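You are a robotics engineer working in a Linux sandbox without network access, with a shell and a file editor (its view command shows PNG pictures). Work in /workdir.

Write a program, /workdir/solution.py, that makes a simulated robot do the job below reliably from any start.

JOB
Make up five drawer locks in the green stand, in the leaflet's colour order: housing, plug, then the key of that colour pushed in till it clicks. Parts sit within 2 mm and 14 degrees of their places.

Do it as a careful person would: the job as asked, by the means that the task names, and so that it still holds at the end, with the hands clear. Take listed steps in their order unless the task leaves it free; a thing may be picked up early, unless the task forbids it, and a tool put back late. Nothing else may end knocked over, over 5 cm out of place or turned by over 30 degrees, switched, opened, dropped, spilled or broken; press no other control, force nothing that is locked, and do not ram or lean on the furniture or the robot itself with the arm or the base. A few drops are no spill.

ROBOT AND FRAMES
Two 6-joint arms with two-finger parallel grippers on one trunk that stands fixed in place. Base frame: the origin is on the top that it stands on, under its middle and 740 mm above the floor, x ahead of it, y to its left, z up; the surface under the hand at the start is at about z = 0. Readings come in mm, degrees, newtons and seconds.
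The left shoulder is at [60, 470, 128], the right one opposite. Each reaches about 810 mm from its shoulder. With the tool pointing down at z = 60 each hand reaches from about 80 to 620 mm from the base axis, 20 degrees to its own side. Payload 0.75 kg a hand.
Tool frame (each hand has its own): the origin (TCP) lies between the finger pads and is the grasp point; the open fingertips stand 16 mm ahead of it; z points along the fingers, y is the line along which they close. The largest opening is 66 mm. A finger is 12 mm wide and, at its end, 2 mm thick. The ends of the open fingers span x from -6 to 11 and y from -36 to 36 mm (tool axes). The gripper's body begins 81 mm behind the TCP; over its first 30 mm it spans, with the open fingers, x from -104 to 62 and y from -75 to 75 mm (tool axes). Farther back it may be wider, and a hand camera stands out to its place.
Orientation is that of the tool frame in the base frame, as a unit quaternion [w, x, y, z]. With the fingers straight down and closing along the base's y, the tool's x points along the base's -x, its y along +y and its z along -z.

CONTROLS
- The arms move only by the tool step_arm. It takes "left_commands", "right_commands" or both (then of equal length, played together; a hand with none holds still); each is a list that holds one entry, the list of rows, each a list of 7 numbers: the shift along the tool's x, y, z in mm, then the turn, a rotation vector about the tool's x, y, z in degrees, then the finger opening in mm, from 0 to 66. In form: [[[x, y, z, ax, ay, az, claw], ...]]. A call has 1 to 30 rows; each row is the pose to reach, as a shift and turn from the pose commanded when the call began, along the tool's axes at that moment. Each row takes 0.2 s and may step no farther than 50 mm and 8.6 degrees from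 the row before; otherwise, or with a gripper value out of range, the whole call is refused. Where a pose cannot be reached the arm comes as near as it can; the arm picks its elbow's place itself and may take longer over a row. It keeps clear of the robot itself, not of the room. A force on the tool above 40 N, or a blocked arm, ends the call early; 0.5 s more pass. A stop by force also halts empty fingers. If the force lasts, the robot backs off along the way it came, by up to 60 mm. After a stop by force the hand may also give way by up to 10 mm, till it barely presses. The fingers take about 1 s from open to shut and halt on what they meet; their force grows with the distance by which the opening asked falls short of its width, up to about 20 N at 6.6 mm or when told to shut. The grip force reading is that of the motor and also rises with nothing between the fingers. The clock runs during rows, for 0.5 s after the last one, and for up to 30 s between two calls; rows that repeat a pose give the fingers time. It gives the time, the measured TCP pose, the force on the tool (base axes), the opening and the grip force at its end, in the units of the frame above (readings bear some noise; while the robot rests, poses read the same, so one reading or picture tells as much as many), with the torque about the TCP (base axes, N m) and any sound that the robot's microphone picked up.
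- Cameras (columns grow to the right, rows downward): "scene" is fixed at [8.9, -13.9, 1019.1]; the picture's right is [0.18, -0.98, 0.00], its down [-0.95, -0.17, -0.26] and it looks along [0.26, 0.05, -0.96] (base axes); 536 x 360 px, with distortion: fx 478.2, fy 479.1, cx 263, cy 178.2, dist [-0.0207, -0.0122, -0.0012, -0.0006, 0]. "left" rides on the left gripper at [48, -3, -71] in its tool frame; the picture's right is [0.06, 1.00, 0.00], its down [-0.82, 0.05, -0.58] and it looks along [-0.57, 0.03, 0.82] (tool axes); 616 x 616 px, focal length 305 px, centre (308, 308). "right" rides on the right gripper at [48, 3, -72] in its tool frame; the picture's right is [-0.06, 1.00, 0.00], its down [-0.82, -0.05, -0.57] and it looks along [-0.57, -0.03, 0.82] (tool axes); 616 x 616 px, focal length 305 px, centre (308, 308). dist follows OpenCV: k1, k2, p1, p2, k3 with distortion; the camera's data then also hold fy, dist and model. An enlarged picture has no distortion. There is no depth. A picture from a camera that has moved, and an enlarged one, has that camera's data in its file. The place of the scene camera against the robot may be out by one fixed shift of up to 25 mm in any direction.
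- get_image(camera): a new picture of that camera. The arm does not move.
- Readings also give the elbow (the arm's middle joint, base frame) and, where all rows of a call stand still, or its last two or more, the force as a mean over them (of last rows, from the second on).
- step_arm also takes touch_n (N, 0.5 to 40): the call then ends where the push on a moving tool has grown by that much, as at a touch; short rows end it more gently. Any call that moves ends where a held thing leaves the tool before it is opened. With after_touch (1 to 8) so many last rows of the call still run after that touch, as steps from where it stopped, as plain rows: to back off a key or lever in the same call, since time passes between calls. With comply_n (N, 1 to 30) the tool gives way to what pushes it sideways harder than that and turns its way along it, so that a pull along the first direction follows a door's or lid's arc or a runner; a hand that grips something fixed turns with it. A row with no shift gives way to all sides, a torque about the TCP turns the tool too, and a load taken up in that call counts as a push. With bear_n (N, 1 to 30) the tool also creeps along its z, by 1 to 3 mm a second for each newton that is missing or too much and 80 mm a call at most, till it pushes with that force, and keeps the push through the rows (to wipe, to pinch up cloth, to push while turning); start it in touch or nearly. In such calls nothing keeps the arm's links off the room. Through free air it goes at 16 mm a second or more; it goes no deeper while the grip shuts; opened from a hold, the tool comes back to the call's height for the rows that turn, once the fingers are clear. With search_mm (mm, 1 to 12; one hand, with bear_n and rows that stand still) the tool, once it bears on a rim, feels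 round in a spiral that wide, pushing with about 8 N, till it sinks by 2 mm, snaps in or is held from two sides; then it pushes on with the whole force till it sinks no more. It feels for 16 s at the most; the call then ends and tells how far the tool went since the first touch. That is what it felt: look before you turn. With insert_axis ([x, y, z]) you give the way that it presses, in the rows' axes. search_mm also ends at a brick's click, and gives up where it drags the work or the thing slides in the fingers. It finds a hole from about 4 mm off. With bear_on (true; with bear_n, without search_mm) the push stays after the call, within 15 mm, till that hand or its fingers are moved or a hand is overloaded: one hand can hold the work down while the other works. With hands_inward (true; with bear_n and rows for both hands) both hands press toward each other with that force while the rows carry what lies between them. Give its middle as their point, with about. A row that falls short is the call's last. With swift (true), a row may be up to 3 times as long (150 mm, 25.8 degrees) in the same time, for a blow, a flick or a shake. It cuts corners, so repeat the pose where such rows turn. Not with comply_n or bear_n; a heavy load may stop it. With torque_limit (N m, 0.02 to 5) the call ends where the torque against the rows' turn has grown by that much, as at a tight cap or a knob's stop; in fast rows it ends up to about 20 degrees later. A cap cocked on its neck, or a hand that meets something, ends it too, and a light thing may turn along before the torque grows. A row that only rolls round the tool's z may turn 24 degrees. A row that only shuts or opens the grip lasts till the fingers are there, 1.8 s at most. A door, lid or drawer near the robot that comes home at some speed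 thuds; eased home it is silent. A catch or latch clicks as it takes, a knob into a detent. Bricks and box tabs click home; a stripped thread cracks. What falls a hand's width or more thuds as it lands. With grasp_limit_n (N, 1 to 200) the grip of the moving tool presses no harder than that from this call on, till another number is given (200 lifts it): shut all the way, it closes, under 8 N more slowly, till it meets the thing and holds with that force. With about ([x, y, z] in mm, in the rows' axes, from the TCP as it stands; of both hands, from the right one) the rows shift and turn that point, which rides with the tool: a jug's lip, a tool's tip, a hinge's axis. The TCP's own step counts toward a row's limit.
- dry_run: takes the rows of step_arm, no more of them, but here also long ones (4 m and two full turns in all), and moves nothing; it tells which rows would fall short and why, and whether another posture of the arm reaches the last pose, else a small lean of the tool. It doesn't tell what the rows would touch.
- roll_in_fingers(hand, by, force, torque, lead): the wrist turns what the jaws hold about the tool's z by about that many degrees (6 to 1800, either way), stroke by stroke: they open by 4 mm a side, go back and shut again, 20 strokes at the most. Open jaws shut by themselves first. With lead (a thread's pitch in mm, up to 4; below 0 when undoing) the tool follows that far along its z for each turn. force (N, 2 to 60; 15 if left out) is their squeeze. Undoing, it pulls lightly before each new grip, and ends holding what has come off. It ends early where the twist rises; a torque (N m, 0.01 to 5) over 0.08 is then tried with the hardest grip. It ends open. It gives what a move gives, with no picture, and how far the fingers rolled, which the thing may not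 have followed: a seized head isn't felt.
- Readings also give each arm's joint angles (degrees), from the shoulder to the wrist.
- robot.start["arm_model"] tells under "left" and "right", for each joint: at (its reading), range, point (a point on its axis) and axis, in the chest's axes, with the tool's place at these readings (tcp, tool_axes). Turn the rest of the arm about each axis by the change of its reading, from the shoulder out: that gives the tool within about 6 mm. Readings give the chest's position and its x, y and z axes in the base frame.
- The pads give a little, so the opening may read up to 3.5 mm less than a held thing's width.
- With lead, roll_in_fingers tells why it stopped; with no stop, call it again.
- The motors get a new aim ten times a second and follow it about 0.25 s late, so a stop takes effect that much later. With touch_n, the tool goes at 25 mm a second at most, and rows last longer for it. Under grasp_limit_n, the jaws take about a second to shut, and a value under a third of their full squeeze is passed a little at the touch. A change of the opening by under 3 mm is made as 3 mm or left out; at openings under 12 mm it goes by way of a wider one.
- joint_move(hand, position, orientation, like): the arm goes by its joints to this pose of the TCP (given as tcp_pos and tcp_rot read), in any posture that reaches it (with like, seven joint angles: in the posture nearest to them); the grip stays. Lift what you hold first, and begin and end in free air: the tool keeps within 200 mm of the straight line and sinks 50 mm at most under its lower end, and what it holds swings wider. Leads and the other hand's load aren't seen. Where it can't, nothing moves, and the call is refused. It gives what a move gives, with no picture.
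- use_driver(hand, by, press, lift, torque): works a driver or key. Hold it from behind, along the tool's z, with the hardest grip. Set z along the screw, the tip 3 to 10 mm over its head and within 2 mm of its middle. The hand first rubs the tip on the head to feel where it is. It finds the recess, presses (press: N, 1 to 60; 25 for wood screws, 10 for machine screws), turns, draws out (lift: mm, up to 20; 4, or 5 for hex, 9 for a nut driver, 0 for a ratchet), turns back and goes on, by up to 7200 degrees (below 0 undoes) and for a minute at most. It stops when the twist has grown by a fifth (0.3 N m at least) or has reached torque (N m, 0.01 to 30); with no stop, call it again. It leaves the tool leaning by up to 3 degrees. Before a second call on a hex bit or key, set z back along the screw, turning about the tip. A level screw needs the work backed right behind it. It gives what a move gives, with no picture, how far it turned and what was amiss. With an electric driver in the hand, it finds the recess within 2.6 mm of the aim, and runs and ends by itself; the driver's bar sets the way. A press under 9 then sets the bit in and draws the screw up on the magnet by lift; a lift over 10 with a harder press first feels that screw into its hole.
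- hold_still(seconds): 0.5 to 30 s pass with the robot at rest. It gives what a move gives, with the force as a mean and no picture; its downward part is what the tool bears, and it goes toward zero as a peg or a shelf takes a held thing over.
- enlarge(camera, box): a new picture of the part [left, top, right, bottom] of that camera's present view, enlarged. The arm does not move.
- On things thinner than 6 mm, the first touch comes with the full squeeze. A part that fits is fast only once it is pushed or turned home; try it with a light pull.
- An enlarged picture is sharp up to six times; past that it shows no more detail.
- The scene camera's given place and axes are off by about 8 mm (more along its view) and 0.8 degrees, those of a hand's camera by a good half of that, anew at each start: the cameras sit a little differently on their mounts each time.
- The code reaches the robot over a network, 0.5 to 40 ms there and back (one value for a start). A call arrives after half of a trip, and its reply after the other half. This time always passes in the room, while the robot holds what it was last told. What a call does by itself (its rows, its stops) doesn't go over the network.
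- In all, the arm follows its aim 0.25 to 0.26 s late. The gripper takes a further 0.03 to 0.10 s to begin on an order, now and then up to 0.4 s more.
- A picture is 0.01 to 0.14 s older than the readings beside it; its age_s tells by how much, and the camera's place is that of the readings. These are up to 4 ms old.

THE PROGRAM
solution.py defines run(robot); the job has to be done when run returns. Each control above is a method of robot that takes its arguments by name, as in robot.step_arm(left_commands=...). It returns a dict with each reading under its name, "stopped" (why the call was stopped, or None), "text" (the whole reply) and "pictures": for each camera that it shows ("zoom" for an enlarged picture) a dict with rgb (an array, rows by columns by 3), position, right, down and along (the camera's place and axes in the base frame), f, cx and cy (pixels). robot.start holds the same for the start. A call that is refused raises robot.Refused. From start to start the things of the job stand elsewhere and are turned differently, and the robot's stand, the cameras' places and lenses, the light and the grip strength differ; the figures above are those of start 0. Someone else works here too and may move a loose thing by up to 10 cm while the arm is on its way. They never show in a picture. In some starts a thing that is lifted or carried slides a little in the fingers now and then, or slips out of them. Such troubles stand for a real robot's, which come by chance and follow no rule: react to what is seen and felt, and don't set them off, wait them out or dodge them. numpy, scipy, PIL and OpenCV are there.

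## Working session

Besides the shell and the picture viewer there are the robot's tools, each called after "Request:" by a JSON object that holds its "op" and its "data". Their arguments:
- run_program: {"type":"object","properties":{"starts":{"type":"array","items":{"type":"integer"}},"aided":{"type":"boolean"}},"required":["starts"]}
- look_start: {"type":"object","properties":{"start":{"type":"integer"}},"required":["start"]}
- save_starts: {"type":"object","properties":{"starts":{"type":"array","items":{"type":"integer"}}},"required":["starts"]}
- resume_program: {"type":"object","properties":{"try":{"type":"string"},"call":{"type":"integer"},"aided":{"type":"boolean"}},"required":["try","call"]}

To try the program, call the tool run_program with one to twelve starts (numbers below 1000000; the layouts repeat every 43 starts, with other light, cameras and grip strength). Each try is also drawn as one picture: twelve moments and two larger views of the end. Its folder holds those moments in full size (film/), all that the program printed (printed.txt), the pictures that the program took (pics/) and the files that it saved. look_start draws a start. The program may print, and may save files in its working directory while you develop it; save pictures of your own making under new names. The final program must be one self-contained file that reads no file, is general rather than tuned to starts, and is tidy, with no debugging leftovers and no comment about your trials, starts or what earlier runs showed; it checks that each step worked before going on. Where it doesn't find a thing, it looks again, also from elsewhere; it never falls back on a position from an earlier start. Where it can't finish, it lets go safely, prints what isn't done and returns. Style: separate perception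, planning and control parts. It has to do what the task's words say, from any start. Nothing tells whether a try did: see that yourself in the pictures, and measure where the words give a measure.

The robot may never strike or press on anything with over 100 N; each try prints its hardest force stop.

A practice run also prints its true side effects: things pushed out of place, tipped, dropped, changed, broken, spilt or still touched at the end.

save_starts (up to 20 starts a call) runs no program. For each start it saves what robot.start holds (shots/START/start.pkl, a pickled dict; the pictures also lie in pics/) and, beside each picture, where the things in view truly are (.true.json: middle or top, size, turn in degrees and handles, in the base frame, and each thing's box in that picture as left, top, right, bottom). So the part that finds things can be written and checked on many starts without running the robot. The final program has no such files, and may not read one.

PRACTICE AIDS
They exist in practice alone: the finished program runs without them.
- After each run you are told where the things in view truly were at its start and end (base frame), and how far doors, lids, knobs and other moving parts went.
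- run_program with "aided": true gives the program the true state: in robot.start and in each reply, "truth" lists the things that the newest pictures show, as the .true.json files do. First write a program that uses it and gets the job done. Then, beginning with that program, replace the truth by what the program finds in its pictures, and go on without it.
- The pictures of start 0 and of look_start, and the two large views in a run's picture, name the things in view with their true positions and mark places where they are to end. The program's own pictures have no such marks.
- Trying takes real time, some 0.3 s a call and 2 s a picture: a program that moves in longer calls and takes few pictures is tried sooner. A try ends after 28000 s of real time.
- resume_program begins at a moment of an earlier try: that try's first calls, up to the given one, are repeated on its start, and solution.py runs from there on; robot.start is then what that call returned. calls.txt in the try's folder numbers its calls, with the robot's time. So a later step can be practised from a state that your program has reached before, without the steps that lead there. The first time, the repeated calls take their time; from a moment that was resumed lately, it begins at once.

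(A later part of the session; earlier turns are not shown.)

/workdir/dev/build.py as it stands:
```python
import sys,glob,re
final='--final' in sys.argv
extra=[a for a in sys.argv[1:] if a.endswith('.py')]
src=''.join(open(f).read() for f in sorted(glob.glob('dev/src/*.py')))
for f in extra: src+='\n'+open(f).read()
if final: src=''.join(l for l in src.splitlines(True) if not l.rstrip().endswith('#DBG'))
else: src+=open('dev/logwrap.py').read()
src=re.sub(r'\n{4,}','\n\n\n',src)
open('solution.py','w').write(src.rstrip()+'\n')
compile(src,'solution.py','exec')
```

```bash
cd /workdir; cat dev/src/45_plan.py dev/src/50_arm.py; cat dev/logwrap.py
```

```text
# ---------------------------------------------------------------- planning: grasps, places and routes

HOVER, PULL = 40.0, 45.0
# What it costs to set a part down and take it anew, and to lay it aside however it may come to lie.
REGRASP_COST, ASIDE_COST = 50.0, 330.0


def grasps_of(kind):
    """Poses of the tool in a part's frame: the fingers close across its axis and may lean about that line."""
    grasps = []
    for depth, leans in kind.holds.items():
        R = about(EZ, np.arange(0, 360.0, 180 if kind is KEY else 15))[:, None] @ DOWN @ about(EY, np.union1d(leans, np.negative(leans)))
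        grasps.append(Pose(-depth * EZ, R) * Pose(-PADS))
    return Pose.join(grasps)


def clear_of_floor(opening, tools, floor):
    """How far tools must rise for their fingertips to clear a floor."""
    tips = np.vstack([finger_points(FINGER_CORNERS[:4], opening, side) for side in (1, -1)])
    return np.maximum(floor + 1.2 - tools(tips)[..., 2].min(-1), 0)


def hold_costs(arm, opening, tools, floor, solids, most_rise):
    """What it costs an arm to have its tool at each of these poses round a part; infinite where it can't be done."""
    lean, roll = slant(-tools.R[..., 2]), np.abs(tools.R[..., 2, 1])
    costs = np.where((lean < 59) & (roll < 0.3), 0.2 * lean + 3 * (lean / 40) ** 4 + 40 * roll, np.inf)
    usable = np.isfinite(costs)
    tools = tools[usable]
    rise = clear_of_floor(opening, tools, floor)
    tools = tools.shifted(rise[:, None] * EZ)
    codes = np.round(np.c_[tools.p, 50 * tools.R.reshape(-1, 9)] + 0.123) @ np.exp(np.arange(12))
    _, first, same = np.unique(codes, return_index=True, return_inverse=True)
    tools = tools[first]
    q = arm.chain.reach(tools)
    extra = arm.chain.strain(q) + 0.3 * arm.chain.strain(arm.chain.reach(tools.shifted(EZ * (HOVER + 5))))
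    extra += np.where(rise[first] < most_rise, rise[first], np.inf)
    reached = np.isfinite(extra)
    gaps = arm_clearance(arm.chain, q[reached], hand_spheres(opening), solids, 8.0, table=-3.0)
    extra[reached] += np.where(gaps > -2, 45 * (1 - gaps / 8.0) ** 2 + 80 * np.maximum(0.8 - gaps, 0), np.inf)
    folded = np.isfinite(extra) & (q[:, 2] > FOLDED)
    gaps = arm_clearance(arm.chain, q[folded] - arm.offset, hand_spheres(WIDE), [arm.berth], 20.0, table=-50.0)
    extra[folded] += np.where(gaps > -12, 40 * (1 - gaps / 20.0) ** 2, np.inf)
    costs[usable] += extra[same]
    return costs


def squared_up(pose, across):
    """A round part's pose, rolled about its own axis till its y is as near as can be to a direction."""
    return pose * upright(0, 0, 0, angle_about(EZ, EY, pose.R.T @ across))


def free_spots(solids, count=26):
    """Places on the table, spread over its middle, with room round them; and that room."""
    spots = level_grid(np.arange(100, 431, 10.0), np.arange(-260, 301, 10.0))
    column = spots[:, None] + np.array([5.0, 30.0, 60.0])[:, None] * EZ
    room = clearance(column, np.zeros(3), solids, 75)
    liking, chosen = np.where(room > 33, room - 0.12 * np.abs(spots[:, 1]) - 0.05 * np.abs(spots[:, 0] - 230), -np.inf), []
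    while len(chosen) < count and np.isfinite(liking.max()):
        chosen.append(liking.argmax())
        liking[np.linalg.norm(spots - spots[chosen[-1]], axis=1) < 55] = -np.inf
    return spots[chosen], room[chosen]


class Plan:
    """The cheapest way of one part to its seat: directly, or set down and taken anew on the way."""

    def __init__(self, world, arms, part, lock):
        self.world, self.arms, self.part, self.kind = world, arms, part, part.kind
        self.solids = world.solids(without=part)
        self.grasps = grasps_of(self.kind)
        self.seats = world.stand * lock.seat(self.kind) * upright(0, 0, 0, np.array([0.0, 180.0]))
        self.to_seat = np.array([self.seat_costs(arm, self.grasps).min(0) for arm in arms])
        self.rests = self.onward = self.to_rest = None

    def seat_costs(self, arm, grasps):
        """Costs of each grasp at the seat; one is dear if the camera would look along the part and not see its tip."""
        tools = self.seats[:, None] * grasps
        lean = slant(-tools.R[..., 2])
        costs = hold_costs(arm, self.kind.opening, tools, self.kind.rim(self.seats[0]), self.solids, 10.0)
        costs += 45 * np.exp(-(slant(unit(grasps(arm.eye.pose.p) - grasps(PADS))) / 14) ** 2)
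        if self.kind is KEY:
            return costs
        return costs + np.where(lean < 37, 0.4 * lean, np.inf) + 6 * np.abs(tools.R[..., 1] @ self.world.stand.R[:, 1])

    def rest_costs(self, arm, rests, grasps):
        return hold_costs(arm, self.kind.opening, rests[:, None] * grasps, 0.0, self.solids, 7.0 if self.kind is KEY else 4.0)

    def weigh_rests(self):
        """Finds poses on the table at which the part could wait, and what the way on from each would cost."""
        shapes = [] if self.kind is KEY else self.kind.rests["standing"][:1]
        if self.kind is KEY or not self.part.standing:
            shapes += [self.kind.rests["lying"][0] * upright(0, 0, 0, roll) for roll in (0, 180)]
        spots, room = free_spots(self.solids)
        places = Pose(spots[:, None], about(EZ, np.arange(0, 360.0, 30)))
        self.rests = Pose.join([places * shape for shape in shapes])
        toll = REGRASP_COST + np.tile(np.repeat(0.4 * (75 - room), 12), len(shapes)) + 0.2 * slant(self.rests.R[..., 2])
        table = np.stack([self.rest_costs(arm, self.rests, self.grasps) for arm in self.arms], 1)
        seatable = ((self.rests.R[:, 2, 2] > 0.9) | (self.kind is KEY))[:, None, None]
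        self.to_rest = np.full(self.to_seat.shape, np.inf)
        for _ in range(3):
            exits = np.where(seatable, np.minimum(self.to_seat, self.to_rest), self.to_rest)
            self.onward = toll + (table + exits).min((1, 2), initial=np.inf)
            self.to_rest = (table + self.onward[:, None, None]).min(0, initial=np.inf)

    def hidden_share(self, arm, tools):
        """How much of the part other things hide from a hand's camera, hovering over each of these poses."""
        marks = self.part.pose(np.outer([0] if self.part.standing else [0, 0.5, 1], self.kind.tip))[:, None]
        eyes, steps = tools.shifted(HOVER * EZ)(arm.eye.pose.p).reshape(-1, 1, 1, 3), np.arange(12.0, 70, 8)
        rays = marks + steps[:, None] * unit(eyes - marks)
        gaps = clearance(rays.reshape(-1, len(steps), 3), np.full(len(steps), 3.0), self.world.solids(self.part, filled=False), 1.0)
        return (gaps < 0).reshape(*tools.p.shape[:-1], -1).mean(-1)

    def leanings(self, tools, near=None, loyalty=0.0, shunned=()):
        """Each arm's costs for a poor view from over these poses, for turns that have failed, and for leaving the posture that it has."""
        def likeness(R, spread):
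            return np.exp(-(np.linalg.norm(tools.R - R, axis=(-2, -1)) / spread) ** 2)

        costs = [75 * self.hidden_share(arm, tools) - loyalty * (arm is near) * likeness(arm.pose.R, 0.25) for arm in self.arms]
        return np.array(costs) + 25 * sum(likeness(R, 0.6) for R in shunned)

    def pick(self, *wishes):
        """Cost, arm and tool pose of the best grasp."""
        pose = self.part.pose
        if self.kind is not KEY and abs(pose.R[2, 2]) < 0.5:
            pose = squared_up(pose, np.cross(EZ, pose.R[:, 2]))
        aside = np.array([0.0, -2.7, 2.7])[:, None]
        tools, floor = pose * self.grasps * Pose(aside[..., None] * EX), pose(self.kind.hull())[:, 2].min()
        floor = floor if floor > 3 else 0.0
        costs = np.array([hold_costs(arm, self.kind.opening, tools, floor, self.solids, 7.0 if self.kind is KEY else 4.0) for arm in self.arms])
        costs += 4 * np.abs(aside) + self.leanings(tools, *wishes)
        to_seat = (self.to_seat if self.part.standing or self.kind is KEY else self.to_seat + np.inf)[:, None]
        if self.rests is None and (costs + to_seat).min() > costs.min() + REGRASP_COST:
            self.weigh_rests()
        costs += to_seat if self.rests is None else np.minimum(to_seat, self.to_rest[:, None]).clip(max=ASIDE_COST)
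        k, *best = np.unravel_index(costs.argmin(), costs.shape)
        tool = tools[tuple(best)]
        return costs.min(), self.arms[k], tool.shifted(EZ * clear_of_floor(self.kind.opening, tool, floor))

    def drag(self, *wishes):
        """Cost, arm, tool pose and pull for sliding the part to more room, with the shut fingertips pressed on it."""
        kind, pose = self.kind, self.part.pose
        hull, pulls = pose(kind.hull()), PULL * ring(1, 0, 16)[:, :3]
        ways = hull + (np.linspace(0, 1, 7)[:, None, None] * pulls).reshape(-1, 1, 3)
        gaps = clearance(ways, np.zeros(len(hull)), self.solids, 30.0).reshape(7, -1)
        inward = pulls @ unit(self.world.stand.p - pose.p) / PULL
        gains = np.where(gaps.min(0) > min(gaps[0, 0], 2) - 1, gaps[-1] - gaps[0] + 3 * inward, -np.inf)
        best = np.argsort(-gains)[:5]
        shares = np.array([0.0] if self.part.standing else [0.22, 0.55, 0.85] if kind is KEY else [0.5, 0.25, 0.75])
        spots = pose(np.outer(shares, kind.tip)) + (hull[:, 2].max() - max(pose.p[2], pose(kind.tip)[2])) * EZ
        leans = np.array([0.0, 20, -20, 35, -35, 50, -50])
        R = about(EZ, np.arange(0, 360.0, 15))[:, None] @ DOWN @ about(EY, leans)
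        tools = Pose(spots[:, None, None], R) * Pose(np.outer(4.9 * np.sign(leans), EX) - FINGERTIP)
        steps = (np.linspace(0, 1, 3)[:, None, None] * pulls[best])[:, :, None, None, None]
        costs = np.array([hold_costs(arm, 0.0, tools.shifted(steps), 0.0, self.solids, 4.0).max(0) for arm in self.arms])
        costs += self.leanings(tools, *wishes)[:, None] + 20 * np.arange(len(shares))[:, None, None] - 4 * gains[best, None, None, None]
        k, pull, *tool = np.unravel_index(costs.argmin(), costs.shape)
        return costs.min(), self.arms[k], tools[tuple(tool)], pulls[best[pull]]

    def stand_off(self, arm, tool):
        """A small level shift that keeps the open fingers farther from what stands near while they go down or up."""
        shifts = np.vstack([0 * EX, 2.5 * ring(1, 0, 8)[:, :3]])
        spheres = hand_spheres(self.kind.opening)
        gaps = clearance(tool.shifted(shifts + 3 * EZ)(spheres[:, :3]), spheres[:, 3], self.solids, 4.0)
        return shifts[np.argmax(gaps - 0.2 * np.linalg.norm(shifts, axis=1) - 0.15 * np.abs(shifts @ tool.R[:, 1]))]

    def place(self, arm, held):
        """For a part held thus in the tool frame: its goal, whether that is its seat, and the held pose to use."""
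        costs = self.seat_costs(arm, Pose.join([held.inv()]))[:, 0]
        options = [(costs.min(), self.seats[costs.argmin()], True, held)]
        if self.rests is None and costs.min() > REGRASP_COST + 15:
            self.weigh_rests()
        if self.rests is not None and len(self.rests):
            level = held if self.kind is KEY else squared_up(held, EY)
            standing = self.rests.R[:, 2, 2] > 0.9
            for chosen, pose in ((standing, held), (~standing, level)):
                if chosen.any():
                    rests = self.rests[chosen]
                    costs = self.rest_costs(arm, rests, Pose.join([pose.inv()]))[:, 0] + np.minimum(self.onward[chosen], 1e3)
                    options.append((costs.min(), rests[costs.argmin()], False, pose))
        return min(options, key=lambda option: option[0])


def vantage(arms, target, distance, solids, yaw=0.0, side=None, above=25.0):
    """Arm and joint angles from which a hand camera has a point in the clear band over its fingers.

    The line of sight is as near as can be to straight down, or to the direction side; the hand's yaw near the one given.
    """
    wanted = -EZ if side is None else unit(side)
    leans = level_grid(*[np.array([-40, -28, -18, -9, 0, 9, 18, 28, 40.0])] * 2)
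    yaws = np.arange(-180, 180.0, 20)
    costs = (0.7 * np.linalg.norm(leans, axis=1)[:, None] + 0.2 * np.abs(yaws)).ravel()
    options = []
    for arm in arms:
        sight = arm.eye.pose.R @ about(EX, above) @ EZ
        aimed = Rotation.align_vectors([wanted, about(EZ, yaw) @ EY], [sight, EY], [1e3, 1])[0].as_matrix()
        R = (turn(leans)[:, None] @ about(wanted, yaws) @ aimed).reshape(-1, 3, 3)
        q = arm.chain.reach(Pose(target, R) * Pose(-arm.eye.pose.p - distance * sight))
        total = costs + 0.5 * arm.chain.strain(q)
        best = [k for k in np.argsort(total)[:300] if np.isfinite(total[k])]
        free = arm_clearance(arm.chain, q[best], hand_spheres(WIDE), solids, 30.0) > 25
        options += [(total[k], arm, q[k]) for k in np.array(best, int)[free][:1]]
    return min(options, key=lambda option: option[0])[1:] if options else (None, None)


def route(chain, start, end, spheres, solids):
    """Joint angles along a way between two postures, arched as little as keeps it clear."""
    t = np.linspace(0, 1, 41)[:, None]
    best = -np.inf, None
    for back, up in ((0, 0), (3, 2), (6, 4), (12, 0), (10, 8), (20, 0), (16, 14), (30, -10), (30, 10), (45, -10)):
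        path = start + t * (end - start) + np.sin(np.pi * t).clip(0) ** 0.6 * [0, -back, -up, 0, back + up, 0]
        path[1:-1] = np.clip(path[1:-1], chain.low + 4 + 8 * np.eye(6)[2], chain.high - 4)
        gaps = arm_clearance(chain, path, spheres, solids, 25.0)
        gone = np.r_[0, np.linalg.norm(np.diff(chain.pose(path).p, axis=0), axis=1).cumsum()]
        spare = (gaps - np.minimum(22, np.minimum(gaps[0] + 0.2 * gone, gaps[-1] + 0.2 * (gone[-1] - gone)))).min()
        if spare > best[0]:
            best = spare, path
        if spare > -2:
            break
    return best[1]


# ---------------------------------------------------------------- control: one arm

# Degrees by which friction lets each joint trail its aim.
DEAD_BAND = np.array([0.12, 0.8, 0.48, 0.2, 0.25, 0.2])
# Newtons: what friction adds to the upward force while a hand sinks freely, at least and at most; the hardest push.
FREE_DRAG, HARDEST_PUSH = (2.0, 4.0), 32.0


class Mishap(Exception):
    """A step didn't work out; the job goes on from a fresh look."""


SETBACKS = (Mishap, ValueError, cv2.error)


class Arm:
    """One arm with its gripper and camera. q are the motors' readings, q + offset the true joint angles.

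    berth is the room round its base from which the robot keeps the hand out.
    """

    def __init__(self, robot, side):
        self.robot, self.side = robot, side
        self.sign = 1 if side == "left" else -1
        self.chain = Chain(robot.start, side)
        self.claw, self.clicked = WIDE, False
        self.berth = Solid(Pose(self.chain.points[0] * [1, 1, 0]), (0, 0, 88), 106)
        self.lag, self.offset = np.zeros(6), np.zeros(6)
        self.read(robot.start)
        self.eye = Eye(self.chain.pose(self.q).inv() * View(robot.start["pictures"][side]).camera)

    @property
    def pose(self):
        return self.chain.pose(self.q + self.offset)

    @property
    def holding(self):
        return self.claw == 0 and self.width > 3

    def read(self, reply):
        w, x, y, z = reply[self.side + "_tcp_rot"]
        read = Pose(reply[self.side + "_tcp_pos"], Rotation.from_quat([x, y, z, w]).as_matrix())
        q = np.array(reply[self.side + "_joint angles"])[JOINTS]
        tool, jac = self.chain.jacobian(q)
        self.q = q + np.linalg.solve(jac.T @ jac + np.eye(6), jac.T @ read.minus(tool))
        self.width = reply[self.side + "_grip_width"]
        self.force = np.array(reply[self.side + "_contact_force"])
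        self.clicked |= any(sound in str(reply.get("heard")) for sound in ("snap", "click"))

    def look(self, at=None, size=None, box=None):
        """A picture from the hand: the whole, or enlarged to a box of pixels or to so many mm round a point."""
        if at is not None:
            whole = View(self.robot.start["pictures"][self.side])
            whole.camera = self.pose * self.eye.pose
            half = int(np.clip(size / 2 * whole.scale(at), whole.size[0] / 12, whole.size[0] / 2))
            u, v = np.clip(whole.project(at), half, whole.size - half).astype(int).tolist()
            box = [u - half, v - half, u + half, v + half]
        if box is None:
            view = View(self.robot.get_image(camera=self.side)["pictures"][self.side])
        else:
            view = View(self.robot.enlarge(camera=self.side, box=box)["pictures"]["zoom"])
        q = self.chain.solve(view.camera * self.eye.given.inv(), self.q)
        if q is not None:
            self.lag, self.q = self.lag + self.q - q, q
        tool = self.pose
        view.camera = tool * self.eye.pose
        for side in (1, -1):
            for corners in (FINGER_CORNERS, FINGER_ROOT):
                view.hide(tool(finger_points(corners, self.width, side)))
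        margin = 2 * int(0.25 * view.scale(tool(FINGERTIP))) + 3
        view.hidden = cv2.dilate(view.hidden, np.ones((margin, margin), np.uint8))
        note(cam=view.camera, tool=tool, width=self.width, side=self.side)  #DBG
        return view

    def commands(self, aims):
        """The rows for some aims, which are given as motor angles."""
        steps = self.chain.pose(self.q + self.lag).inv() * self.chain.pose(np.array(aims))
        return {self.side + "_commands": [np.c_[steps.p, turn_of(steps.R), np.full(len(aims), self.claw)].tolist()]}

    def reaches(self, goal):
        """Whether the robot lets the tool go straight to a pose near by."""
        q = self.chain.solve(goal, self.q + self.offset)
        return q is not None and "short" not in self.robot.dry_run(**self.commands([q - self.offset]))["text"]

    def widen_berth(self):
        if self.q[2] > FOLDED:
            self.berth = Solid(self.berth.pose, self.berth.half + 3 * EZ, self.berth.radius + 5)

    def send(self, aims, claw=None, pressing=False):
        """Plays rows. Unless it is pressing, what lag friction doesn't explain is taken for sag."""
        before, held = self.q, self.holding and claw is None
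        self.claw = self.claw if claw is None else float(min(claw, WIDE))
        try:
            reply = self.robot.step_arm(**self.commands(aims))
        except self.robot.Refused as refusal:
            raise Mishap(f"the {self.side} arm refused a move: {refusal}") from refusal
        self.read(reply)
        moved = self.q - before
        trust = 0 if pressing else np.clip((np.abs(moved) - 0.1) / 3.0, 0, 1) * 0.7 + 0.3 * (np.abs(moved) > 0.1)
        if "short by" not in reply["text"]:
            self.lag = aims[-1] - self.q
        self.lag += trust * (np.sign(moved) * DEAD_BAND - self.lag)
        if reply["stopped"]:
            self.lag = np.zeros(6)
            raise Mishap(f"the {self.side} arm was stopped: {reply['stopped']}")
        if held and not self.holding:
            raise Mishap(f"the {self.side} hand holds nothing")

    def grip(self, opening):
        self.send([self.q + self.lag] * 3, opening)

    def relax(self):
        """Takes back the push that the arm has built up against something."""
        self.send([self.q] * 2)

    def follow(self, path, step=33.0, claw=None, pressing=False):
        """Moves along true joint angles, so many mm a row, with each aim ahead by what friction will take."""
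        tools = self.chain.pose(path)
        turns = np.linalg.norm(turn_of(tools.R[1:] @ flipped(tools.R[:-1])), axis=1)
        rows = np.r_[0, np.maximum(np.linalg.norm(np.diff(tools.p, axis=0), axis=1) / step, turns / 6.0).cumsum()]
        at = np.linspace(0, rows[-1], max(2, int(np.ceil(rows[-1])) + 1))
        path = np.stack([np.interp(at, rows, joint) for joint in np.transpose(path)], 1)
        for first in range(0, len(path) - 1, 28):
            lag, aims = self.lag if pressing else np.clip(self.lag, -2.5 * DEAD_BAND, 2.5 * DEAD_BAND), []
            piece = path[first:first + 29]
            for a, b in zip(piece, piece[1:]):
                way = np.sign(b - a) * (np.abs(b - a) > 0.02)
                lag = lag + way * np.maximum(0.85 * DEAD_BAND - way * lag, 0)
                aims.append(b - self.offset + lag)
            self.send(aims + aims[-1:], claw, pressing)

    def go(self, *goals, **options):
        """Moves the tool in straight lines through some poses."""
        path, start = [self.q + self.offset], self.pose
        for goal in goals:
            gap = goal.minus(start)
            for t in np.linspace(0, 1, 2 + int(np.abs(gap).max() / 12))[1:]:
                path.append(self.chain.solve(start.nudged(gap * t), path[-1]))
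                if path[-1] is None:
                    raise Mishap(f"the {self.side} arm can't reach that far")
            start = goal
        self.follow(np.array(path), **options)

    def miss(self, goal, tip):
        """The level shift that would bring a point of the tool over its place in a pose."""
        return (goal(tip) - self.pose(tip)) * [1, 1, 0]

    def steer(self, goal, tip, drop=0.0, pressing=False):
        """Brings a point of the tool over its place while it sinks; a small miss is left to the wrist, which sticks least."""
        here, miss, now = self.pose, self.miss(goal, tip), self.q + self.offset
        q = self.chain.solve(here.shifted(-drop * EZ), now)
        if q is None or np.linalg.norm(miss) > 3 or np.abs(goal.minus(here)[3:]).max() > 2:
            return self.go(goal.shifted((here.p[2] - drop - goal.p[2]) * EZ), pressing=pressing)
        if np.linalg.norm(miss) > 0.15:
            tool, axes, points = self.chain.links(q)
            jac = np.c_[np.radians(np.cross(axes, tool(tip) - points))[:, :2], axes[:, 2]][3:].T
            q[3:] += np.linalg.solve(jac.T @ jac + 0.05 * np.eye(3), jac.T @ miss)
        self.follow(np.array([now, q]), pressing=pressing)

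    def settle(self, goal, tolerance, tip=FINGERTIP):
        for _ in range(3):
            if np.linalg.norm(self.miss(goal, tip)) > tolerance:
                self.steer(goal, tip)
                note(settle=-self.miss(goal, tip))  #DBG

    def creep(self, goal, step, limit, tip=None, until=lambda: False):
        """Sinks step by step to the height of a pose, straight down or steering a point of the tool to its place.

        Tells whether it got there; it stops where its push has grown by the limit in N, or a little more while it makes headway.
        """
        free, short = None, 0.0
        for _ in range(60):
            here = self.pose
            gap = here.p[2] - goal.p[2]
            if gap < 0.5 or until():
                return True
            drop = min(step, max(gap, 1.0))
            self.steer(*((here, FINGERTIP) if tip is None else (goal, tip)), drop, pressing=True)
            headway = here.p[2] - self.pose.p[2]
            short += drop - headway
            note(creep=np.r_[-self.miss(goal, FINGERTIP if tip is None else tip)[:2], self.pose.p[2] - goal.p[2]], force=self.force, short=short, free=free)  #DBG
            if free is None or headway > 0.6 * drop:
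                free, short = np.clip(self.force[2], *FREE_DRAG), 0.0
            push = self.force[2] - free
            if push > limit + 2.5 * (short < 3.5) or short > 2 * limit + 2 or np.linalg.norm(self.force) > HARDEST_PUSH:
                break
        return until()

    def rise(self, height, **options):
        """Moves straight up, drawing in toward the shoulder where the arm would get too long."""
        tool = self.pose
        inward = unit((self.chain.points[1] - tool.p) * [1, 1, 0])
        goals = tool.shifted(height * EZ + np.outer(np.arange(0, 60, 4.0), inward))
        self.go(goals[np.argmax(self.chain.reach(goals)[:, 2] > 12)], **options)

    def swing(self, q, solids, load=None, claw=None):
        """Goes to a posture by a clear route; load are spheres in the tool frame that it carries."""
        if q is None or not np.all(np.isfinite(q)):
            raise Mishap(f"the {self.side} arm can't reach that far")
        spheres = hand_spheres(self.width if claw is None else max(claw, self.width))
        spheres = spheres if load is None else np.vstack([spheres, load])
        self.follow(route(self.chain, self.q + self.offset, q, spheres, solids), claw=claw)
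        if np.linalg.norm(self.pose.p - self.chain.pose(q).p) > 20:
            self.widen_berth()
            raise Mishap(f"the {self.side} arm fell short")

_LOG = []
def _plain(x):
    if isinstance(x, Pose): return ('POSE', x.p, x.R)
    if isinstance(x, (list, tuple)): return type(x)(_plain(a) for a in x)
    if isinstance(x, dict): return {k: _plain(a) for k, a in x.items()}
    return x
def note(**kw): _LOG.append(('note', _plain(kw), {'pictures': {}}))
class _Logged:
    def __init__(s, robot):
        s._r = robot; s.start = robot.start; s.Refused = robot.Refused; s.log = _LOG
        s._add('start', {}, robot.start)
    def _add(s, name, kw, r):
        o = {k: v for k, v in r.items() if k != 'pictures'}
        o['pictures'] = {c: {k: v for k, v in p.items() if k != 'rgb'} for c, p in r.get('pictures', {}).items()}
        s.log.append((name, kw, o))
    def __getattr__(s, name):
        f = getattr(s._r, name)
        def call(**kw):
            try:
                r = f(**kw)
            except s.Refused as e:
                s.log.append((name, kw, {'refused': str(e), 'pictures': {}})); raise
            s._add(name, kw, r); return r
        return call
MOST_SETBACKS, MOST_SURVEYS = globals().get('_DEV_CAPS', (12, 4))
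_run = run
def run(robot):
    import pickle
    del _LOG[:]
    try:
        _run(_Logged(robot))
    finally:
        pickle.dump(_LOG, open('log.pkl', 'wb'))
```

```bash
cd /workdir; export OMP_NUM_THREADS=1 OPENBLAS_NUM_THREADS=1; python3 dev/build.py; cp -r dev/src dev/src_031; tail -5 solution.py
```

```text
    del _LOG[:]
    try:
        _run(_Logged(robot))
    finally:
        pickle.dump(_LOG, open('log.pkl', 'wb'))
```

Request:
{"op": "run_program", "data": {"starts": [3,16,9,11,12,14,15,18], "aided": true}}

```text
start 3: the program ran to its end; ended at 983 s after 826 calls; force stops 0; side effects: none; picture: runs/031_start3/film.png
truly, at the start (base frame, mm): drawer lock housing middle [448.0, 133.0, 12.0], turned -113.0 degrees; green-capped plug middle [252.0, 66.0, 17.0], turned -86.0 degrees; drawer lock housing middle [356.0, -36.0, 12.0], turned -168.0 degrees; blue-capped plug middle [227.0, 290.0, 17.0], turned -136.0 degrees; drawer lock housing middle [429.0, 353.0, 12.0], turned -25.0 degrees; white-capped plug middle [479.0, 252.0, 17.0], turned 103.0 degrees; drawer lock housing middle [140.0, 120.0, 12.0], turned 153.0 degrees; red-capped plug middle [283.0, -90.0, 17.0], turned -50.0 degrees; drawer lock housing middle [448.0, 48.0, 12.0], turned -4.0 degrees; yellow-capped plug middle [322.0, 297.0, 17.0], turned 102.0 degrees; green key middle [289.0, -379.0, 31.0], turned -125.0 degrees; white key middle [268.0, -408.0, 31.0], turned -125.0 degrees; red key middle [309.0, -349.0, 31.0], turned -125.0 degrees; yellow key middle [248.0, -438.0, 31.0], turned -125.0 degrees; plug holder middle [385.0, 210.0, 12.0], turned -90.0 degrees; shell board middle [172.0, 207.0, 6.0], turned -88.0 degrees
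truly, at the end (base frame, mm): drawer lock housing middle [315.0, -30.0, 35.0], turned 90.0 degrees; drawer lock housing middle [315.0, -180.0, 35.0], turned -89.0 degrees; blue-capped plug middle [314.0, -30.0, 34.0], turned 92.0 degrees; drawer lock housing middle [315.0, 20.0, 35.0], turned -90.0 degrees; white-capped plug middle [315.0, -80.0, 34.0], turned 89.0 degrees; drawer lock housing middle [315.0, -80.0, 35.0], turned 90.0 degrees; red-capped plug middle [315.0, -130.0, 34.0], turned -92.0 degrees; drawer lock housing middle [315.0, -130.0, 35.0], turned -90.0 degrees; yellow-capped plug middle [315.0, -180.0, 34.0], turned -90.0 degrees; green key middle [315.0, 20.0, 50.0], turned 89.0 degrees; blue key middle [314.0, -30.0, 50.0], turned 92.0 degrees; white key middle [316.0, -80.0, 50.0], turned -91.0 degrees; red key middle [315.0, -130.0, 50.0], turned -91.0 degrees; yellow key middle [315.0, -180.0, 50.0], turned -90.0 degrees; key holder middle [269.0, -406.0, 16.0], turned -124.0 degrees; shell board middle [171.0, 212.0, 6.0], turned -88.0 degrees
the right arm was stopped: stopped in row 5 (right hand): the held thing left the tool; the commanded pose is now the measured one
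All five locks are made up.

start 16: the program ran to its end; ended at 630 s after 524 calls; force stops 0; side effects: none; picture: runs/031_start16/film.png
truly, at the start (base frame, mm): drawer lock housing middle [256.0, 225.0, 12.0], turned 110.0 degrees; green-capped plug middle [186.0, 90.0, 17.0], turned 154.0 degrees; drawer lock housing middle [243.0, 368.0, 12.0], turned -62.0 degrees; blue-capped plug middle [448.0, 178.0, 17.0], turned -125.0 degrees; drawer lock housing middle [281.0, 69.0, 12.0], turned 179.0 degrees; white-capped plug middle [190.0, 186.0, 17.0], turned -10.0 degrees; drawer lock housing middle [313.0, 495.0, 12.0], turned -109.0 degrees; red-capped plug middle [448.0, 315.0, 17.0], turned 99.0 degrees; drawer lock housing middle [270.0, 479.0, 12.0], turned 65.0 degrees; yellow-capped plug middle [458.0, 103.0, 17.0], turned -27.0 degrees; green key middle [287.0, -177.0, 31.0], turned -116.0 degrees; blue key middle [239.0, -274.0, 31.0], turned -116.0 degrees; white key middle [271.0, -209.0, 31.0], turned -116.0 degrees; red key middle [303.0, -145.0, 31.0], turned -116.0 degrees; yellow key middle [255.0, -242.0, 31.0], turned -116.0 degrees; key holder middle [271.0, -209.0, 16.0], turned -116.0 degrees
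truly, at the end (base frame, mm): drawer lock housing middle [315.0, 20.0, 35.0], turned 91.0 degrees; green-capped plug middle [315.0, 169.0, 34.0], turned -88.0 degrees; drawer lock housing middle [315.0, 70.0, 35.0], turned -88.0 degrees; blue-capped plug middle [315.0, 120.0, 34.0], turned -93.0 degrees; drawer lock housing middle [315.0, -30.0, 35.0], turned 90.0 degrees; white-capped plug middle [315.0, 70.0, 34.0], turned 90.0 degrees; drawer lock housing middle [315.0, 170.0, 35.0], turned -90.0 degrees; red-capped plug middle [315.0, 20.0, 34.0], turned 90.0 degrees; drawer lock housing middle [315.0, 120.0, 35.0], turned 90.0 degrees; yellow-capped plug middle [315.0, -30.0, 34.0], turned 90.0 degrees; green key middle [316.0, 169.0, 51.0], turned -87.0 degrees; blue key middle [239.0, -274.0, 31.0], turned -116.0 degrees; white key middle [271.0, -209.0, 31.0], turned -116.0 degrees; red key middle [303.0, -144.0, 31.0], turned -116.0 degrees; yellow key middle [255.0, -241.0, 31.0], turned -116.0 degrees; shell board middle [285.0, 356.0, 6.0], turned -75.0 degrees
the right arm was stopped: stopped in row 8 (right hand): the arm was blocked (arm near the robot's body); the commanded pose is now the measured one
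the right arm was stopped: stopped in row 6 (right hand): the arm was blocked (upper arm on something outside); the commanded pose is now the measured one
the right arm was stopped: stopped in row 7 (right hand): the arm was blocked (arm near the robot's body); the commanded pose is now the measured one
the right arm was stopped: stopped in row 5 (right hand): the arm was blocked (upper arm on something outside); the commanded pose is now the measured one
the right arm was stopped: stopped in row 7 (right hand): the arm was blocked (arm near the robot's body); the commanded pose is now the measured one
the right arm was stopped: stopped in row 5 (right hand): the arm was blocked (upper arm on something outside); the commanded pose is now the measured one
the right arm was stopped: stopped in row 6 (right hand): the arm was blocked (arm near the robot's body); the commanded pose is now the measured one
the right arm was stopped: stopped in row 5 (right hand): the arm was blocked (upper arm on something outside); the commanded pose is now the measured one
the right arm was stopped: stopped in row 7 (right hand): the arm was blocked (arm near the robot's body); the commanded pose is now the measured one
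the right arm was stopped: stopped in row 5 (right hand): the arm was blocked (upper arm on something outside); the commanded pose is now the measured one
the right arm was stopped: stopped in row 6 (right hand): the arm was blocked (arm near the robot's body); the commanded pose is now the measured one
the right arm was stopped: stopped in row 5 (right hand): the arm was blocked (upper arm on something outside); the commanded pose is now the measured one
the right arm was stopped: stopped in row 6 (right hand): the arm was blocked (arm near the robot's body); the commanded pose is now the measured one
the right arm was stopped: stopped in row 5 (right hand): the arm was blocked (upper arm on something outside); the commanded pose is now the measured one
Not done: the key of the blue lock, the key of the white lock, the key of the red lock, the key of the yellow lock

start 9: the program ran to its end; ended at 881 s after 738 calls; force stops 1, the hardest at 47 N; side effects: none; picture: runs/031_start9/film.png
truly, at the start (base frame, mm): drawer lock housing middle [312.0, 9.0, 12.0], turned -140.0 degrees; green-capped plug middle [129.0, 18.0, 17.0], turned -7.0 degrees; drawer lock housing middle [115.0, 125.0, 12.0], turned 101.0 degrees; blue-capped plug middle [255.0, 66.0, 17.0], turned 119.0 degrees; drawer lock housing middle [233.0, 276.0, 12.0], turned -136.0 degrees; white-capped plug middle [100.0, 52.0, 17.0], turned -117.0 degrees; drawer lock housing middle [339.0, 75.0, 12.0], turned 50.0 degrees; red-capped plug middle [361.0, -127.0, 17.0], turned 105.0 degrees; drawer lock housing middle [313.0, -55.0, 12.0], turned 29.0 degrees; yellow-capped plug middle [333.0, 331.0, 17.0], turned 172.0 degrees; green key middle [285.0, -220.0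, 31.0], turned -106.0 degrees; blue key middle [256.0, -324.0, 31.0], turned -106.0 degrees; white key middle [275.0, -254.0, 31.0], turned -106.0 degrees; red key middle [295.0, -185.0, 31.0], turned -106.0 degrees; yellow key middle [266.0, -289.0, 31.0], turned -106.0 degrees; leaflet middle [492.0, -76.0, 133.0], turned -90.0 degrees
truly, at the end (base frame, mm): drawer lock housing middle [215.0, -80.0, 35.0], turned 90.0 degrees; green-capped plug middle [215.0, 20.0, 34.0], turned 92.0 degrees; drawer lock housing middle [215.0, -30.0, 35.0], turned -90.0 degrees; blue-capped plug middle [215.0, -30.0, 34.0], turned 87.0 degrees; drawer lock housing middle [215.0, 20.0, 35.0], turned -90.0 degrees; white-capped plug middle [215.0, -80.0, 34.0], turned -86.0 degrees; drawer lock housing middle [215.0, -180.0, 35.0], turned 90.0 degrees; red-capped plug middle [215.0, -130.0, 34.0], turned 93.0 degrees; drawer lock housing middle [215.0, -130.0, 35.0], turned -90.0 degrees; yellow-capped plug middle [215.0, -180.0, 34.0], turned 91.0 degrees; green key middle [216.0, 20.0, 50.0], turned -89.0 degrees; blue key middle [216.0, -30.0, 50.0], turned -93.0 degrees; white key middle [216.0, -80.0, 50.0], turned -86.0 degrees; red key middle [215.0, -130.0, 50.0], turned -86.0 degrees; yellow key middle [216.0, -179.0, 50.0], turned -89.0 degrees; key holder middle [276.0, -255.0, 16.0], turned -104.0 degrees
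the left arm was stopped: stopped in row 6 (left hand): the force on the tool passed its limit at 47 N (the readings are from after the stop); the commanded pose is now the measured one
All five locks are made up.

start 11: the program ran to its end; ended at 796 s after 674 calls; force stops 0; side effects: none; picture: runs/031_start11/film.png
truly, at the start (base frame, mm): drawer lock housing middle [223.0, 177.0, 24.0], turned 30.0 degrees; green-capped plug middle [390.0, 320.0, 17.0], turned -117.0 degrees; drawer lock housing middle [227.0, 24.0, 12.0], turned 147.0 degrees; blue-capped plug middle [251.0, 389.0, 17.0], turned -118.0 degrees; drawer lock housing middle [279.0, 205.0, 12.0], turned -91.0 degrees; white-capped plug middle [161.0, 73.0, 17.0], turned 32.0 degrees; drawer lock housing middle [183.0, 249.0, 12.0], turned -43.0 degrees; red-capped plug middle [428.0, 353.0, 17.0], turned -121.0 degrees; drawer lock housing middle [361.0, -27.0, 12.0], turned -70.0 degrees; yellow-capped plug middle [137.0, 35.0, 17.0], turned 155.0 degrees; green key middle [282.0, -331.0, 31.0], turned -73.0 degrees; blue key middle [314.0, -434.0, 31.0], turned -73.0 degrees; white key middle [293.0, -365.0, 31.0], turned -73.0 degrees; red key middle [272.0, -296.0, 31.0], turned -73.0 degrees; yellow key middle [304.0, -399.0, 31.0], turned -73.0 degrees; plug holder middle [335.0, 260.0, 12.0], turned -90.0 degrees
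truly, at the end (base frame, mm): drawer lock housing middle [265.0, -30.0, 35.0], turned 91.0 degrees; drawer lock housing middle [265.0, -80.0, 35.0], turned 89.0 degrees; blue-capped plug middle [266.0, 20.0, 34.0], turned -89.0 degrees; drawer lock housing middle [265.0, 20.0, 35.0], turned -90.0 degrees; white-capped plug middle [265.0, -30.0, 34.0], turned 90.0 degrees; drawer lock housing middle [265.0, 70.0, 35.0], turned 90.0 degrees; red-capped plug middle [266.0, -80.0, 34.0], turned -91.0 degrees; drawer lock housing middle [265.0, -130.0, 35.0], turned -92.0 degrees; yellow-capped plug middle [265.0, -130.0, 34.0], turned 87.0 degrees; green key middle [265.0, 70.0, 50.0], turned -92.0 degrees; blue key middle [265.0, 20.0, 51.0], turned 91.0 degrees; white key middle [266.0, -30.0, 50.0], turned -90.0 degrees; red key middle [266.0, -80.0, 50.0], turned -88.0 degrees; yellow key middle [265.0, -130.0, 50.0], turned 88.0 degrees; key holder middle [292.0, -365.0, 16.0], turned -74.0 degrees; shell board middle [235.0, 260.0, 6.0], turned -90.0 degrees
All five locks are made up.

start 12: the program ran to its end; ended at 944 s after 786 calls; force stops 0; side effects: none; picture: runs/031_start12/film.png
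truly, at the start (base frame, mm): drawer lock housing middle [399.0, 372.0, 12.0], turned -154.0 degrees; green-capped plug middle [328.0, 341.0, 17.0], turned -163.0 degrees; drawer lock housing middle [268.0, 10.0, 12.0], turned -24.0 degrees; blue-capped plug middle [449.0, 252.0, 17.0], turned 148.0 degrees; drawer lock housing middle [449.0, 182.0, 12.0], turned 84.0 degrees; white-capped plug middle [336.0, 226.0, 17.0], turned 141.0 degrees; drawer lock housing middle [224.0, 357.0, 12.0], turned -142.0 degrees; red-capped plug middle [459.0, -39.0, 17.0], turned 21.0 degrees; drawer lock housing middle [216.0, 59.0, 12.0], turned 41.0 degrees; yellow-capped plug middle [462.0, 314.0, 17.0], turned -54.0 degrees; green key middle [394.0, -308.0, 31.0], turned -104.0 degrees; blue key middle [367.0, -413.0, 31.0], turned -104.0 degrees; white key middle [385.0, -343.0, 31.0], turned -104.0 degrees; red key middle [403.0, -273.0, 31.0], turned -104.0 degrees; yellow key middle [376.0, -378.0, 31.0], turned -104.0 degrees; sealed carton middle [670.0, -546.0, 98.0], turned -91.0 degrees
truly, at the end (base frame, mm): drawer lock housing middle [315.0, -30.0, 35.0], turned 90.0 degrees; drawer lock housing middle [315.0, -180.0, 35.0], turned -90.0 degrees; blue-capped plug middle [316.0, -30.0, 34.0], turned -89.0 degrees; drawer lock housing middle [315.0, -80.0, 35.0], turned 90.0 degrees; white-capped plug middle [315.0, -80.0, 34.0], turned 87.0 degrees; drawer lock housing middle [315.0, 20.0, 35.0], turned 90.0 degrees; red-capped plug middle [315.0, -130.0, 34.0], turned -90.0 degrees; drawer lock housing middle [315.0, -130.0, 35.0], turned -90.0 degrees; yellow-capped plug middle [315.0, -180.0, 34.0], turned -91.0 degrees; green key middle [315.0,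 20.0, 50.0], turned -89.0 degrees; blue key middle [316.0, -30.0, 50.0], turned -89.0 degrees; white key middle [316.0, -80.0, 50.0], turned -92.0 degrees; red key middle [315.0, -130.0, 50.0], turned -89.0 degrees; yellow key middle [316.0, -180.0, 50.0], turned -91.0 degrees; key holder middle [382.0, -345.0, 16.0], turned -103.0 degrees; shell board middle [285.0, 210.0, 6.0], turned -90.0 degrees
a housing is no longer where it was seen
All five locks are made up.

start 14: the program ran to its end; ended at 1093 s after 883 calls; force stops 0; side effects: none; picture: runs/031_start14/film.png
truly, at the start (base frame, mm): drawer lock housing middle [452.0, 108.0, 12.0], turned -127.0 degrees; green-capped plug middle [396.0, 357.0, 17.0], turned -64.0 degrees; drawer lock housing middle [227.0, 355.0, 12.0], turned -51.0 degrees; blue-capped plug middle [402.0, -27.0, 17.0], turned 80.0 degrees; drawer lock housing middle [333.0, 162.0, 12.0], turned 142.0 degrees; white-capped plug middle [418.0, 323.0, 17.0], turned 40.0 degrees; red-capped plug middle [215.0, 308.0, 17.0], turned 179.0 degrees; drawer lock housing middle [212.0, 45.0, 12.0], turned -16.0 degrees; yellow-capped plug middle [198.0, 251.0, 17.0], turned -28.0 degrees; green key middle [429.0, -218.0, 31.0], turned -106.0 degrees; blue key middle [398.0, -321.0, 31.0], turned -106.0 degrees; white key middle [419.0, -252.0, 31.0], turned -106.0 degrees; red key middle [439.0, -183.0, 31.0], turned -106.0 degrees; yellow key middle [408.0, -287.0, 31.0], turned -106.0 degrees; key holder middle [419.0, -252.0, 16.0], turned -106.0 degrees; shell board middle [285.0, 210.0, 6.0], turned -90.0 degrees
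truly, at the end (base frame, mm): drawer lock housing middle [315.0, -130.0, 35.0], turned -91.0 degrees; drawer lock housing middle [315.0, 20.0, 35.0], turned -90.0 degrees; blue-capped plug middle [316.0, -30.0, 34.0], turned 92.0 degrees; drawer lock housing middle [315.0, -80.0, 35.0], turned 89.0 degrees; white-capped plug middle [316.0, -80.0, 34.0], turned 86.0 degrees; drawer lock housing middle [315.0, -30.0, 35.0], turned 90.0 degrees; red-capped plug middle [315.0, -130.0, 34.0], turned 87.0 degrees; drawer lock housing middle [315.0, -180.0, 35.0], turned -90.0 degrees; yellow-capped plug middle [315.0, -181.0, 34.0], turned -91.0 degrees; green key middle [315.0, 19.0, 50.0], turned -90.0 degrees; blue key middle [316.0, -29.0, 50.0], turned -89.0 degrees; white key middle [316.0, -80.0, 50.0], turned -94.0 degrees; red key middle [315.0, -131.0, 50.0], turned -93.0 degrees; yellow key middle [316.0, -181.0, 50.0], turned -91.0 degrees; key holder middle [418.0, -253.0, 16.0], turned -106.0 degrees; shell board middle [285.0, 210.0, 6.0], turned -90.0 degrees
the right arm was stopped: stopped in row 5 (right hand): the held thing left the tool; the commanded pose is now the measured one
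All five locks are made up.

start 15: the program ran to its end; ended at 820 s after 656 calls; force stops 0; side effects: none; picture: runs/031_start15/film.png
truly, at the start (base frame, mm): drawer lock housing middle [175.0, 17.0, 12.0], turned -20.0 degrees; green-capped plug middle [101.0, 208.0, 29.0], turned -46.0 degrees; drawer lock housing middle [343.0, 143.0, 12.0], turned 4.0 degrees; blue-capped plug middle [292.0, 56.0, 17.0], turned 137.0 degrees; drawer lock housing middle [307.0, 3.0, 12.0], turned -171.0 degrees; white-capped plug middle [370.0, 204.0, 17.0], turned 157.0 degrees; drawer lock housing middle [144.0, 345.0, 12.0], turned 70.0 degrees; red-capped plug middle [340.0, -51.0, 17.0], turned -61.0 degrees; drawer lock housing middle [136.0, 85.0, 12.0], turned 135.0 degrees; yellow-capped plug middle [250.0, 268.0, 17.0], turned -152.0 degrees; green key middle [289.0, -337.0, 31.0], turned -74.0 degrees; blue key middle [319.0, -441.0, 31.0], turned -74.0 degrees; white key middle [299.0, -371.0, 31.0], turned -74.0 degrees; red key middle [279.0, -302.0, 31.0], turned -74.0 degrees; yellow key middle [309.0, -406.0, 31.0], turned -74.0 degrees; leaflet middle [523.0, -92.0, 133.0], turned -89.0 degrees
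truly, at the end (base frame, mm): drawer lock housing middle [215.0, -130.0, 35.0], turned -90.0 degrees; drawer lock housing middle [215.0, -30.0, 35.0], turned 90.0 degrees; blue-capped plug middle [215.0, -30.0, 34.0], turned -90.0 degrees; drawer lock housing middle [215.0, -180.0, 35.0], turned 90.0 degrees; white-capped plug middle [215.0, -80.0, 34.0], turned -88.0 degrees; drawer lock housing middle [215.0, 20.0, 35.0], turned -90.0 degrees; red-capped plug middle [215.0, -130.0, 34.0], turned -90.0 degrees; drawer lock housing middle [215.0, -80.0, 35.0], turned 90.0 degrees; yellow-capped plug middle [215.0, -180.0, 34.0], turned 89.0 degrees; green key middle [215.0, 20.0, 50.0], turned -93.0 degrees; blue key middle [215.0, -30.0, 51.0], turned 90.0 degrees; white key middle [216.0, -80.0, 51.0], turned -88.0 degrees; red key middle [216.0, -130.0, 50.0], turned -90.0 degrees; yellow key middle [216.0, -180.0, 50.0], turned 89.0 degrees; key holder middle [300.0, -370.0, 16.0], turned -75.0 degrees; sealed carton middle [570.0, -546.0, 98.0], turned -91.0 degrees
All five locks are made up.

start 18: the program ran to its end; ended at 1008 s after 855 calls; force stops 0; side effects: none; picture: runs/031_start18/film.png
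truly, at the start (base frame, mm): drawer lock housing middle [223.0, 232.0, 24.0], turned -111.0 degrees; green-capped plug middle [321.0, 303.0, 17.0], turned -121.0 degrees; drawer lock housing middle [441.0, 8.0, 12.0], turned 25.0 degrees; blue-capped plug middle [250.0, 311.0, 29.0], turned 162.0 degrees; drawer lock housing middle [449.0, 285.0, 12.0], turned -148.0 degrees; white-capped plug middle [275.0, 381.0, 17.0], turned -153.0 degrees; drawer lock housing middle [443.0, -57.0, 12.0], turned -156.0 degrees; red-capped plug middle [349.0, -69.0, 17.0], turned 134.0 degrees; drawer lock housing middle [202.0, 82.0, 12.0], turned -155.0 degrees; yellow-capped plug middle [368.0, -24.0, 17.0], turned -83.0 degrees; green key middle [379.0, -253.0, 31.0], turned -106.0 degrees; blue key middle [349.0, -357.0, 31.0], turned -106.0 degrees; white key middle [369.0, -288.0, 31.0], turned -106.0 degrees; red key middle [390.0, -218.0, 31.0], turned -106.0 degrees; yellow key middle [359.0, -322.0, 31.0], turned -106.0 degrees; plug holder middle [385.0, 210.0, 12.0], turned -90.0 degrees
truly, at the end (base frame, mm): drawer lock housing middle [315.0, -30.0, 35.0], turned -90.0 degrees; drawer lock housing middle [315.0, -130.0, 35.0], turned 90.0 degrees; blue-capped plug middle [316.0, -30.0, 34.0], turned 91.0 degrees; drawer lock housing middle [315.0, 20.0, 35.0], turned -89.0 degrees; white-capped plug middle [315.0, -80.0, 34.0], turned -88.0 degrees; drawer lock housing middle [315.0, -180.0, 35.0], turned -90.0 degrees; red-capped plug middle [314.0, -130.0, 34.0], turned -89.0 degrees; drawer lock housing middle [315.0, -80.0, 35.0], turned 90.0 degrees; yellow-capped plug middle [315.0, -180.0, 34.0], turned -87.0 degrees; green key middle [316.0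, 20.0, 50.0], turned -91.0 degrees; blue key middle [316.0, -30.0, 50.0], turned -89.0 degrees; white key middle [315.0, -80.0, 50.0], turned -88.0 degrees; red key middle [314.0, -131.0, 50.0], turned -90.0 degrees; yellow key middle [316.0, -180.0, 50.0], turned -87.0 degrees; key holder middle [370.0, -288.0, 16.0], turned -106.0 degrees; shell board middle [220.0, 234.0, 6.0], turned -122.0 degrees
something is in the way of the housing
All five locks are made up.
```

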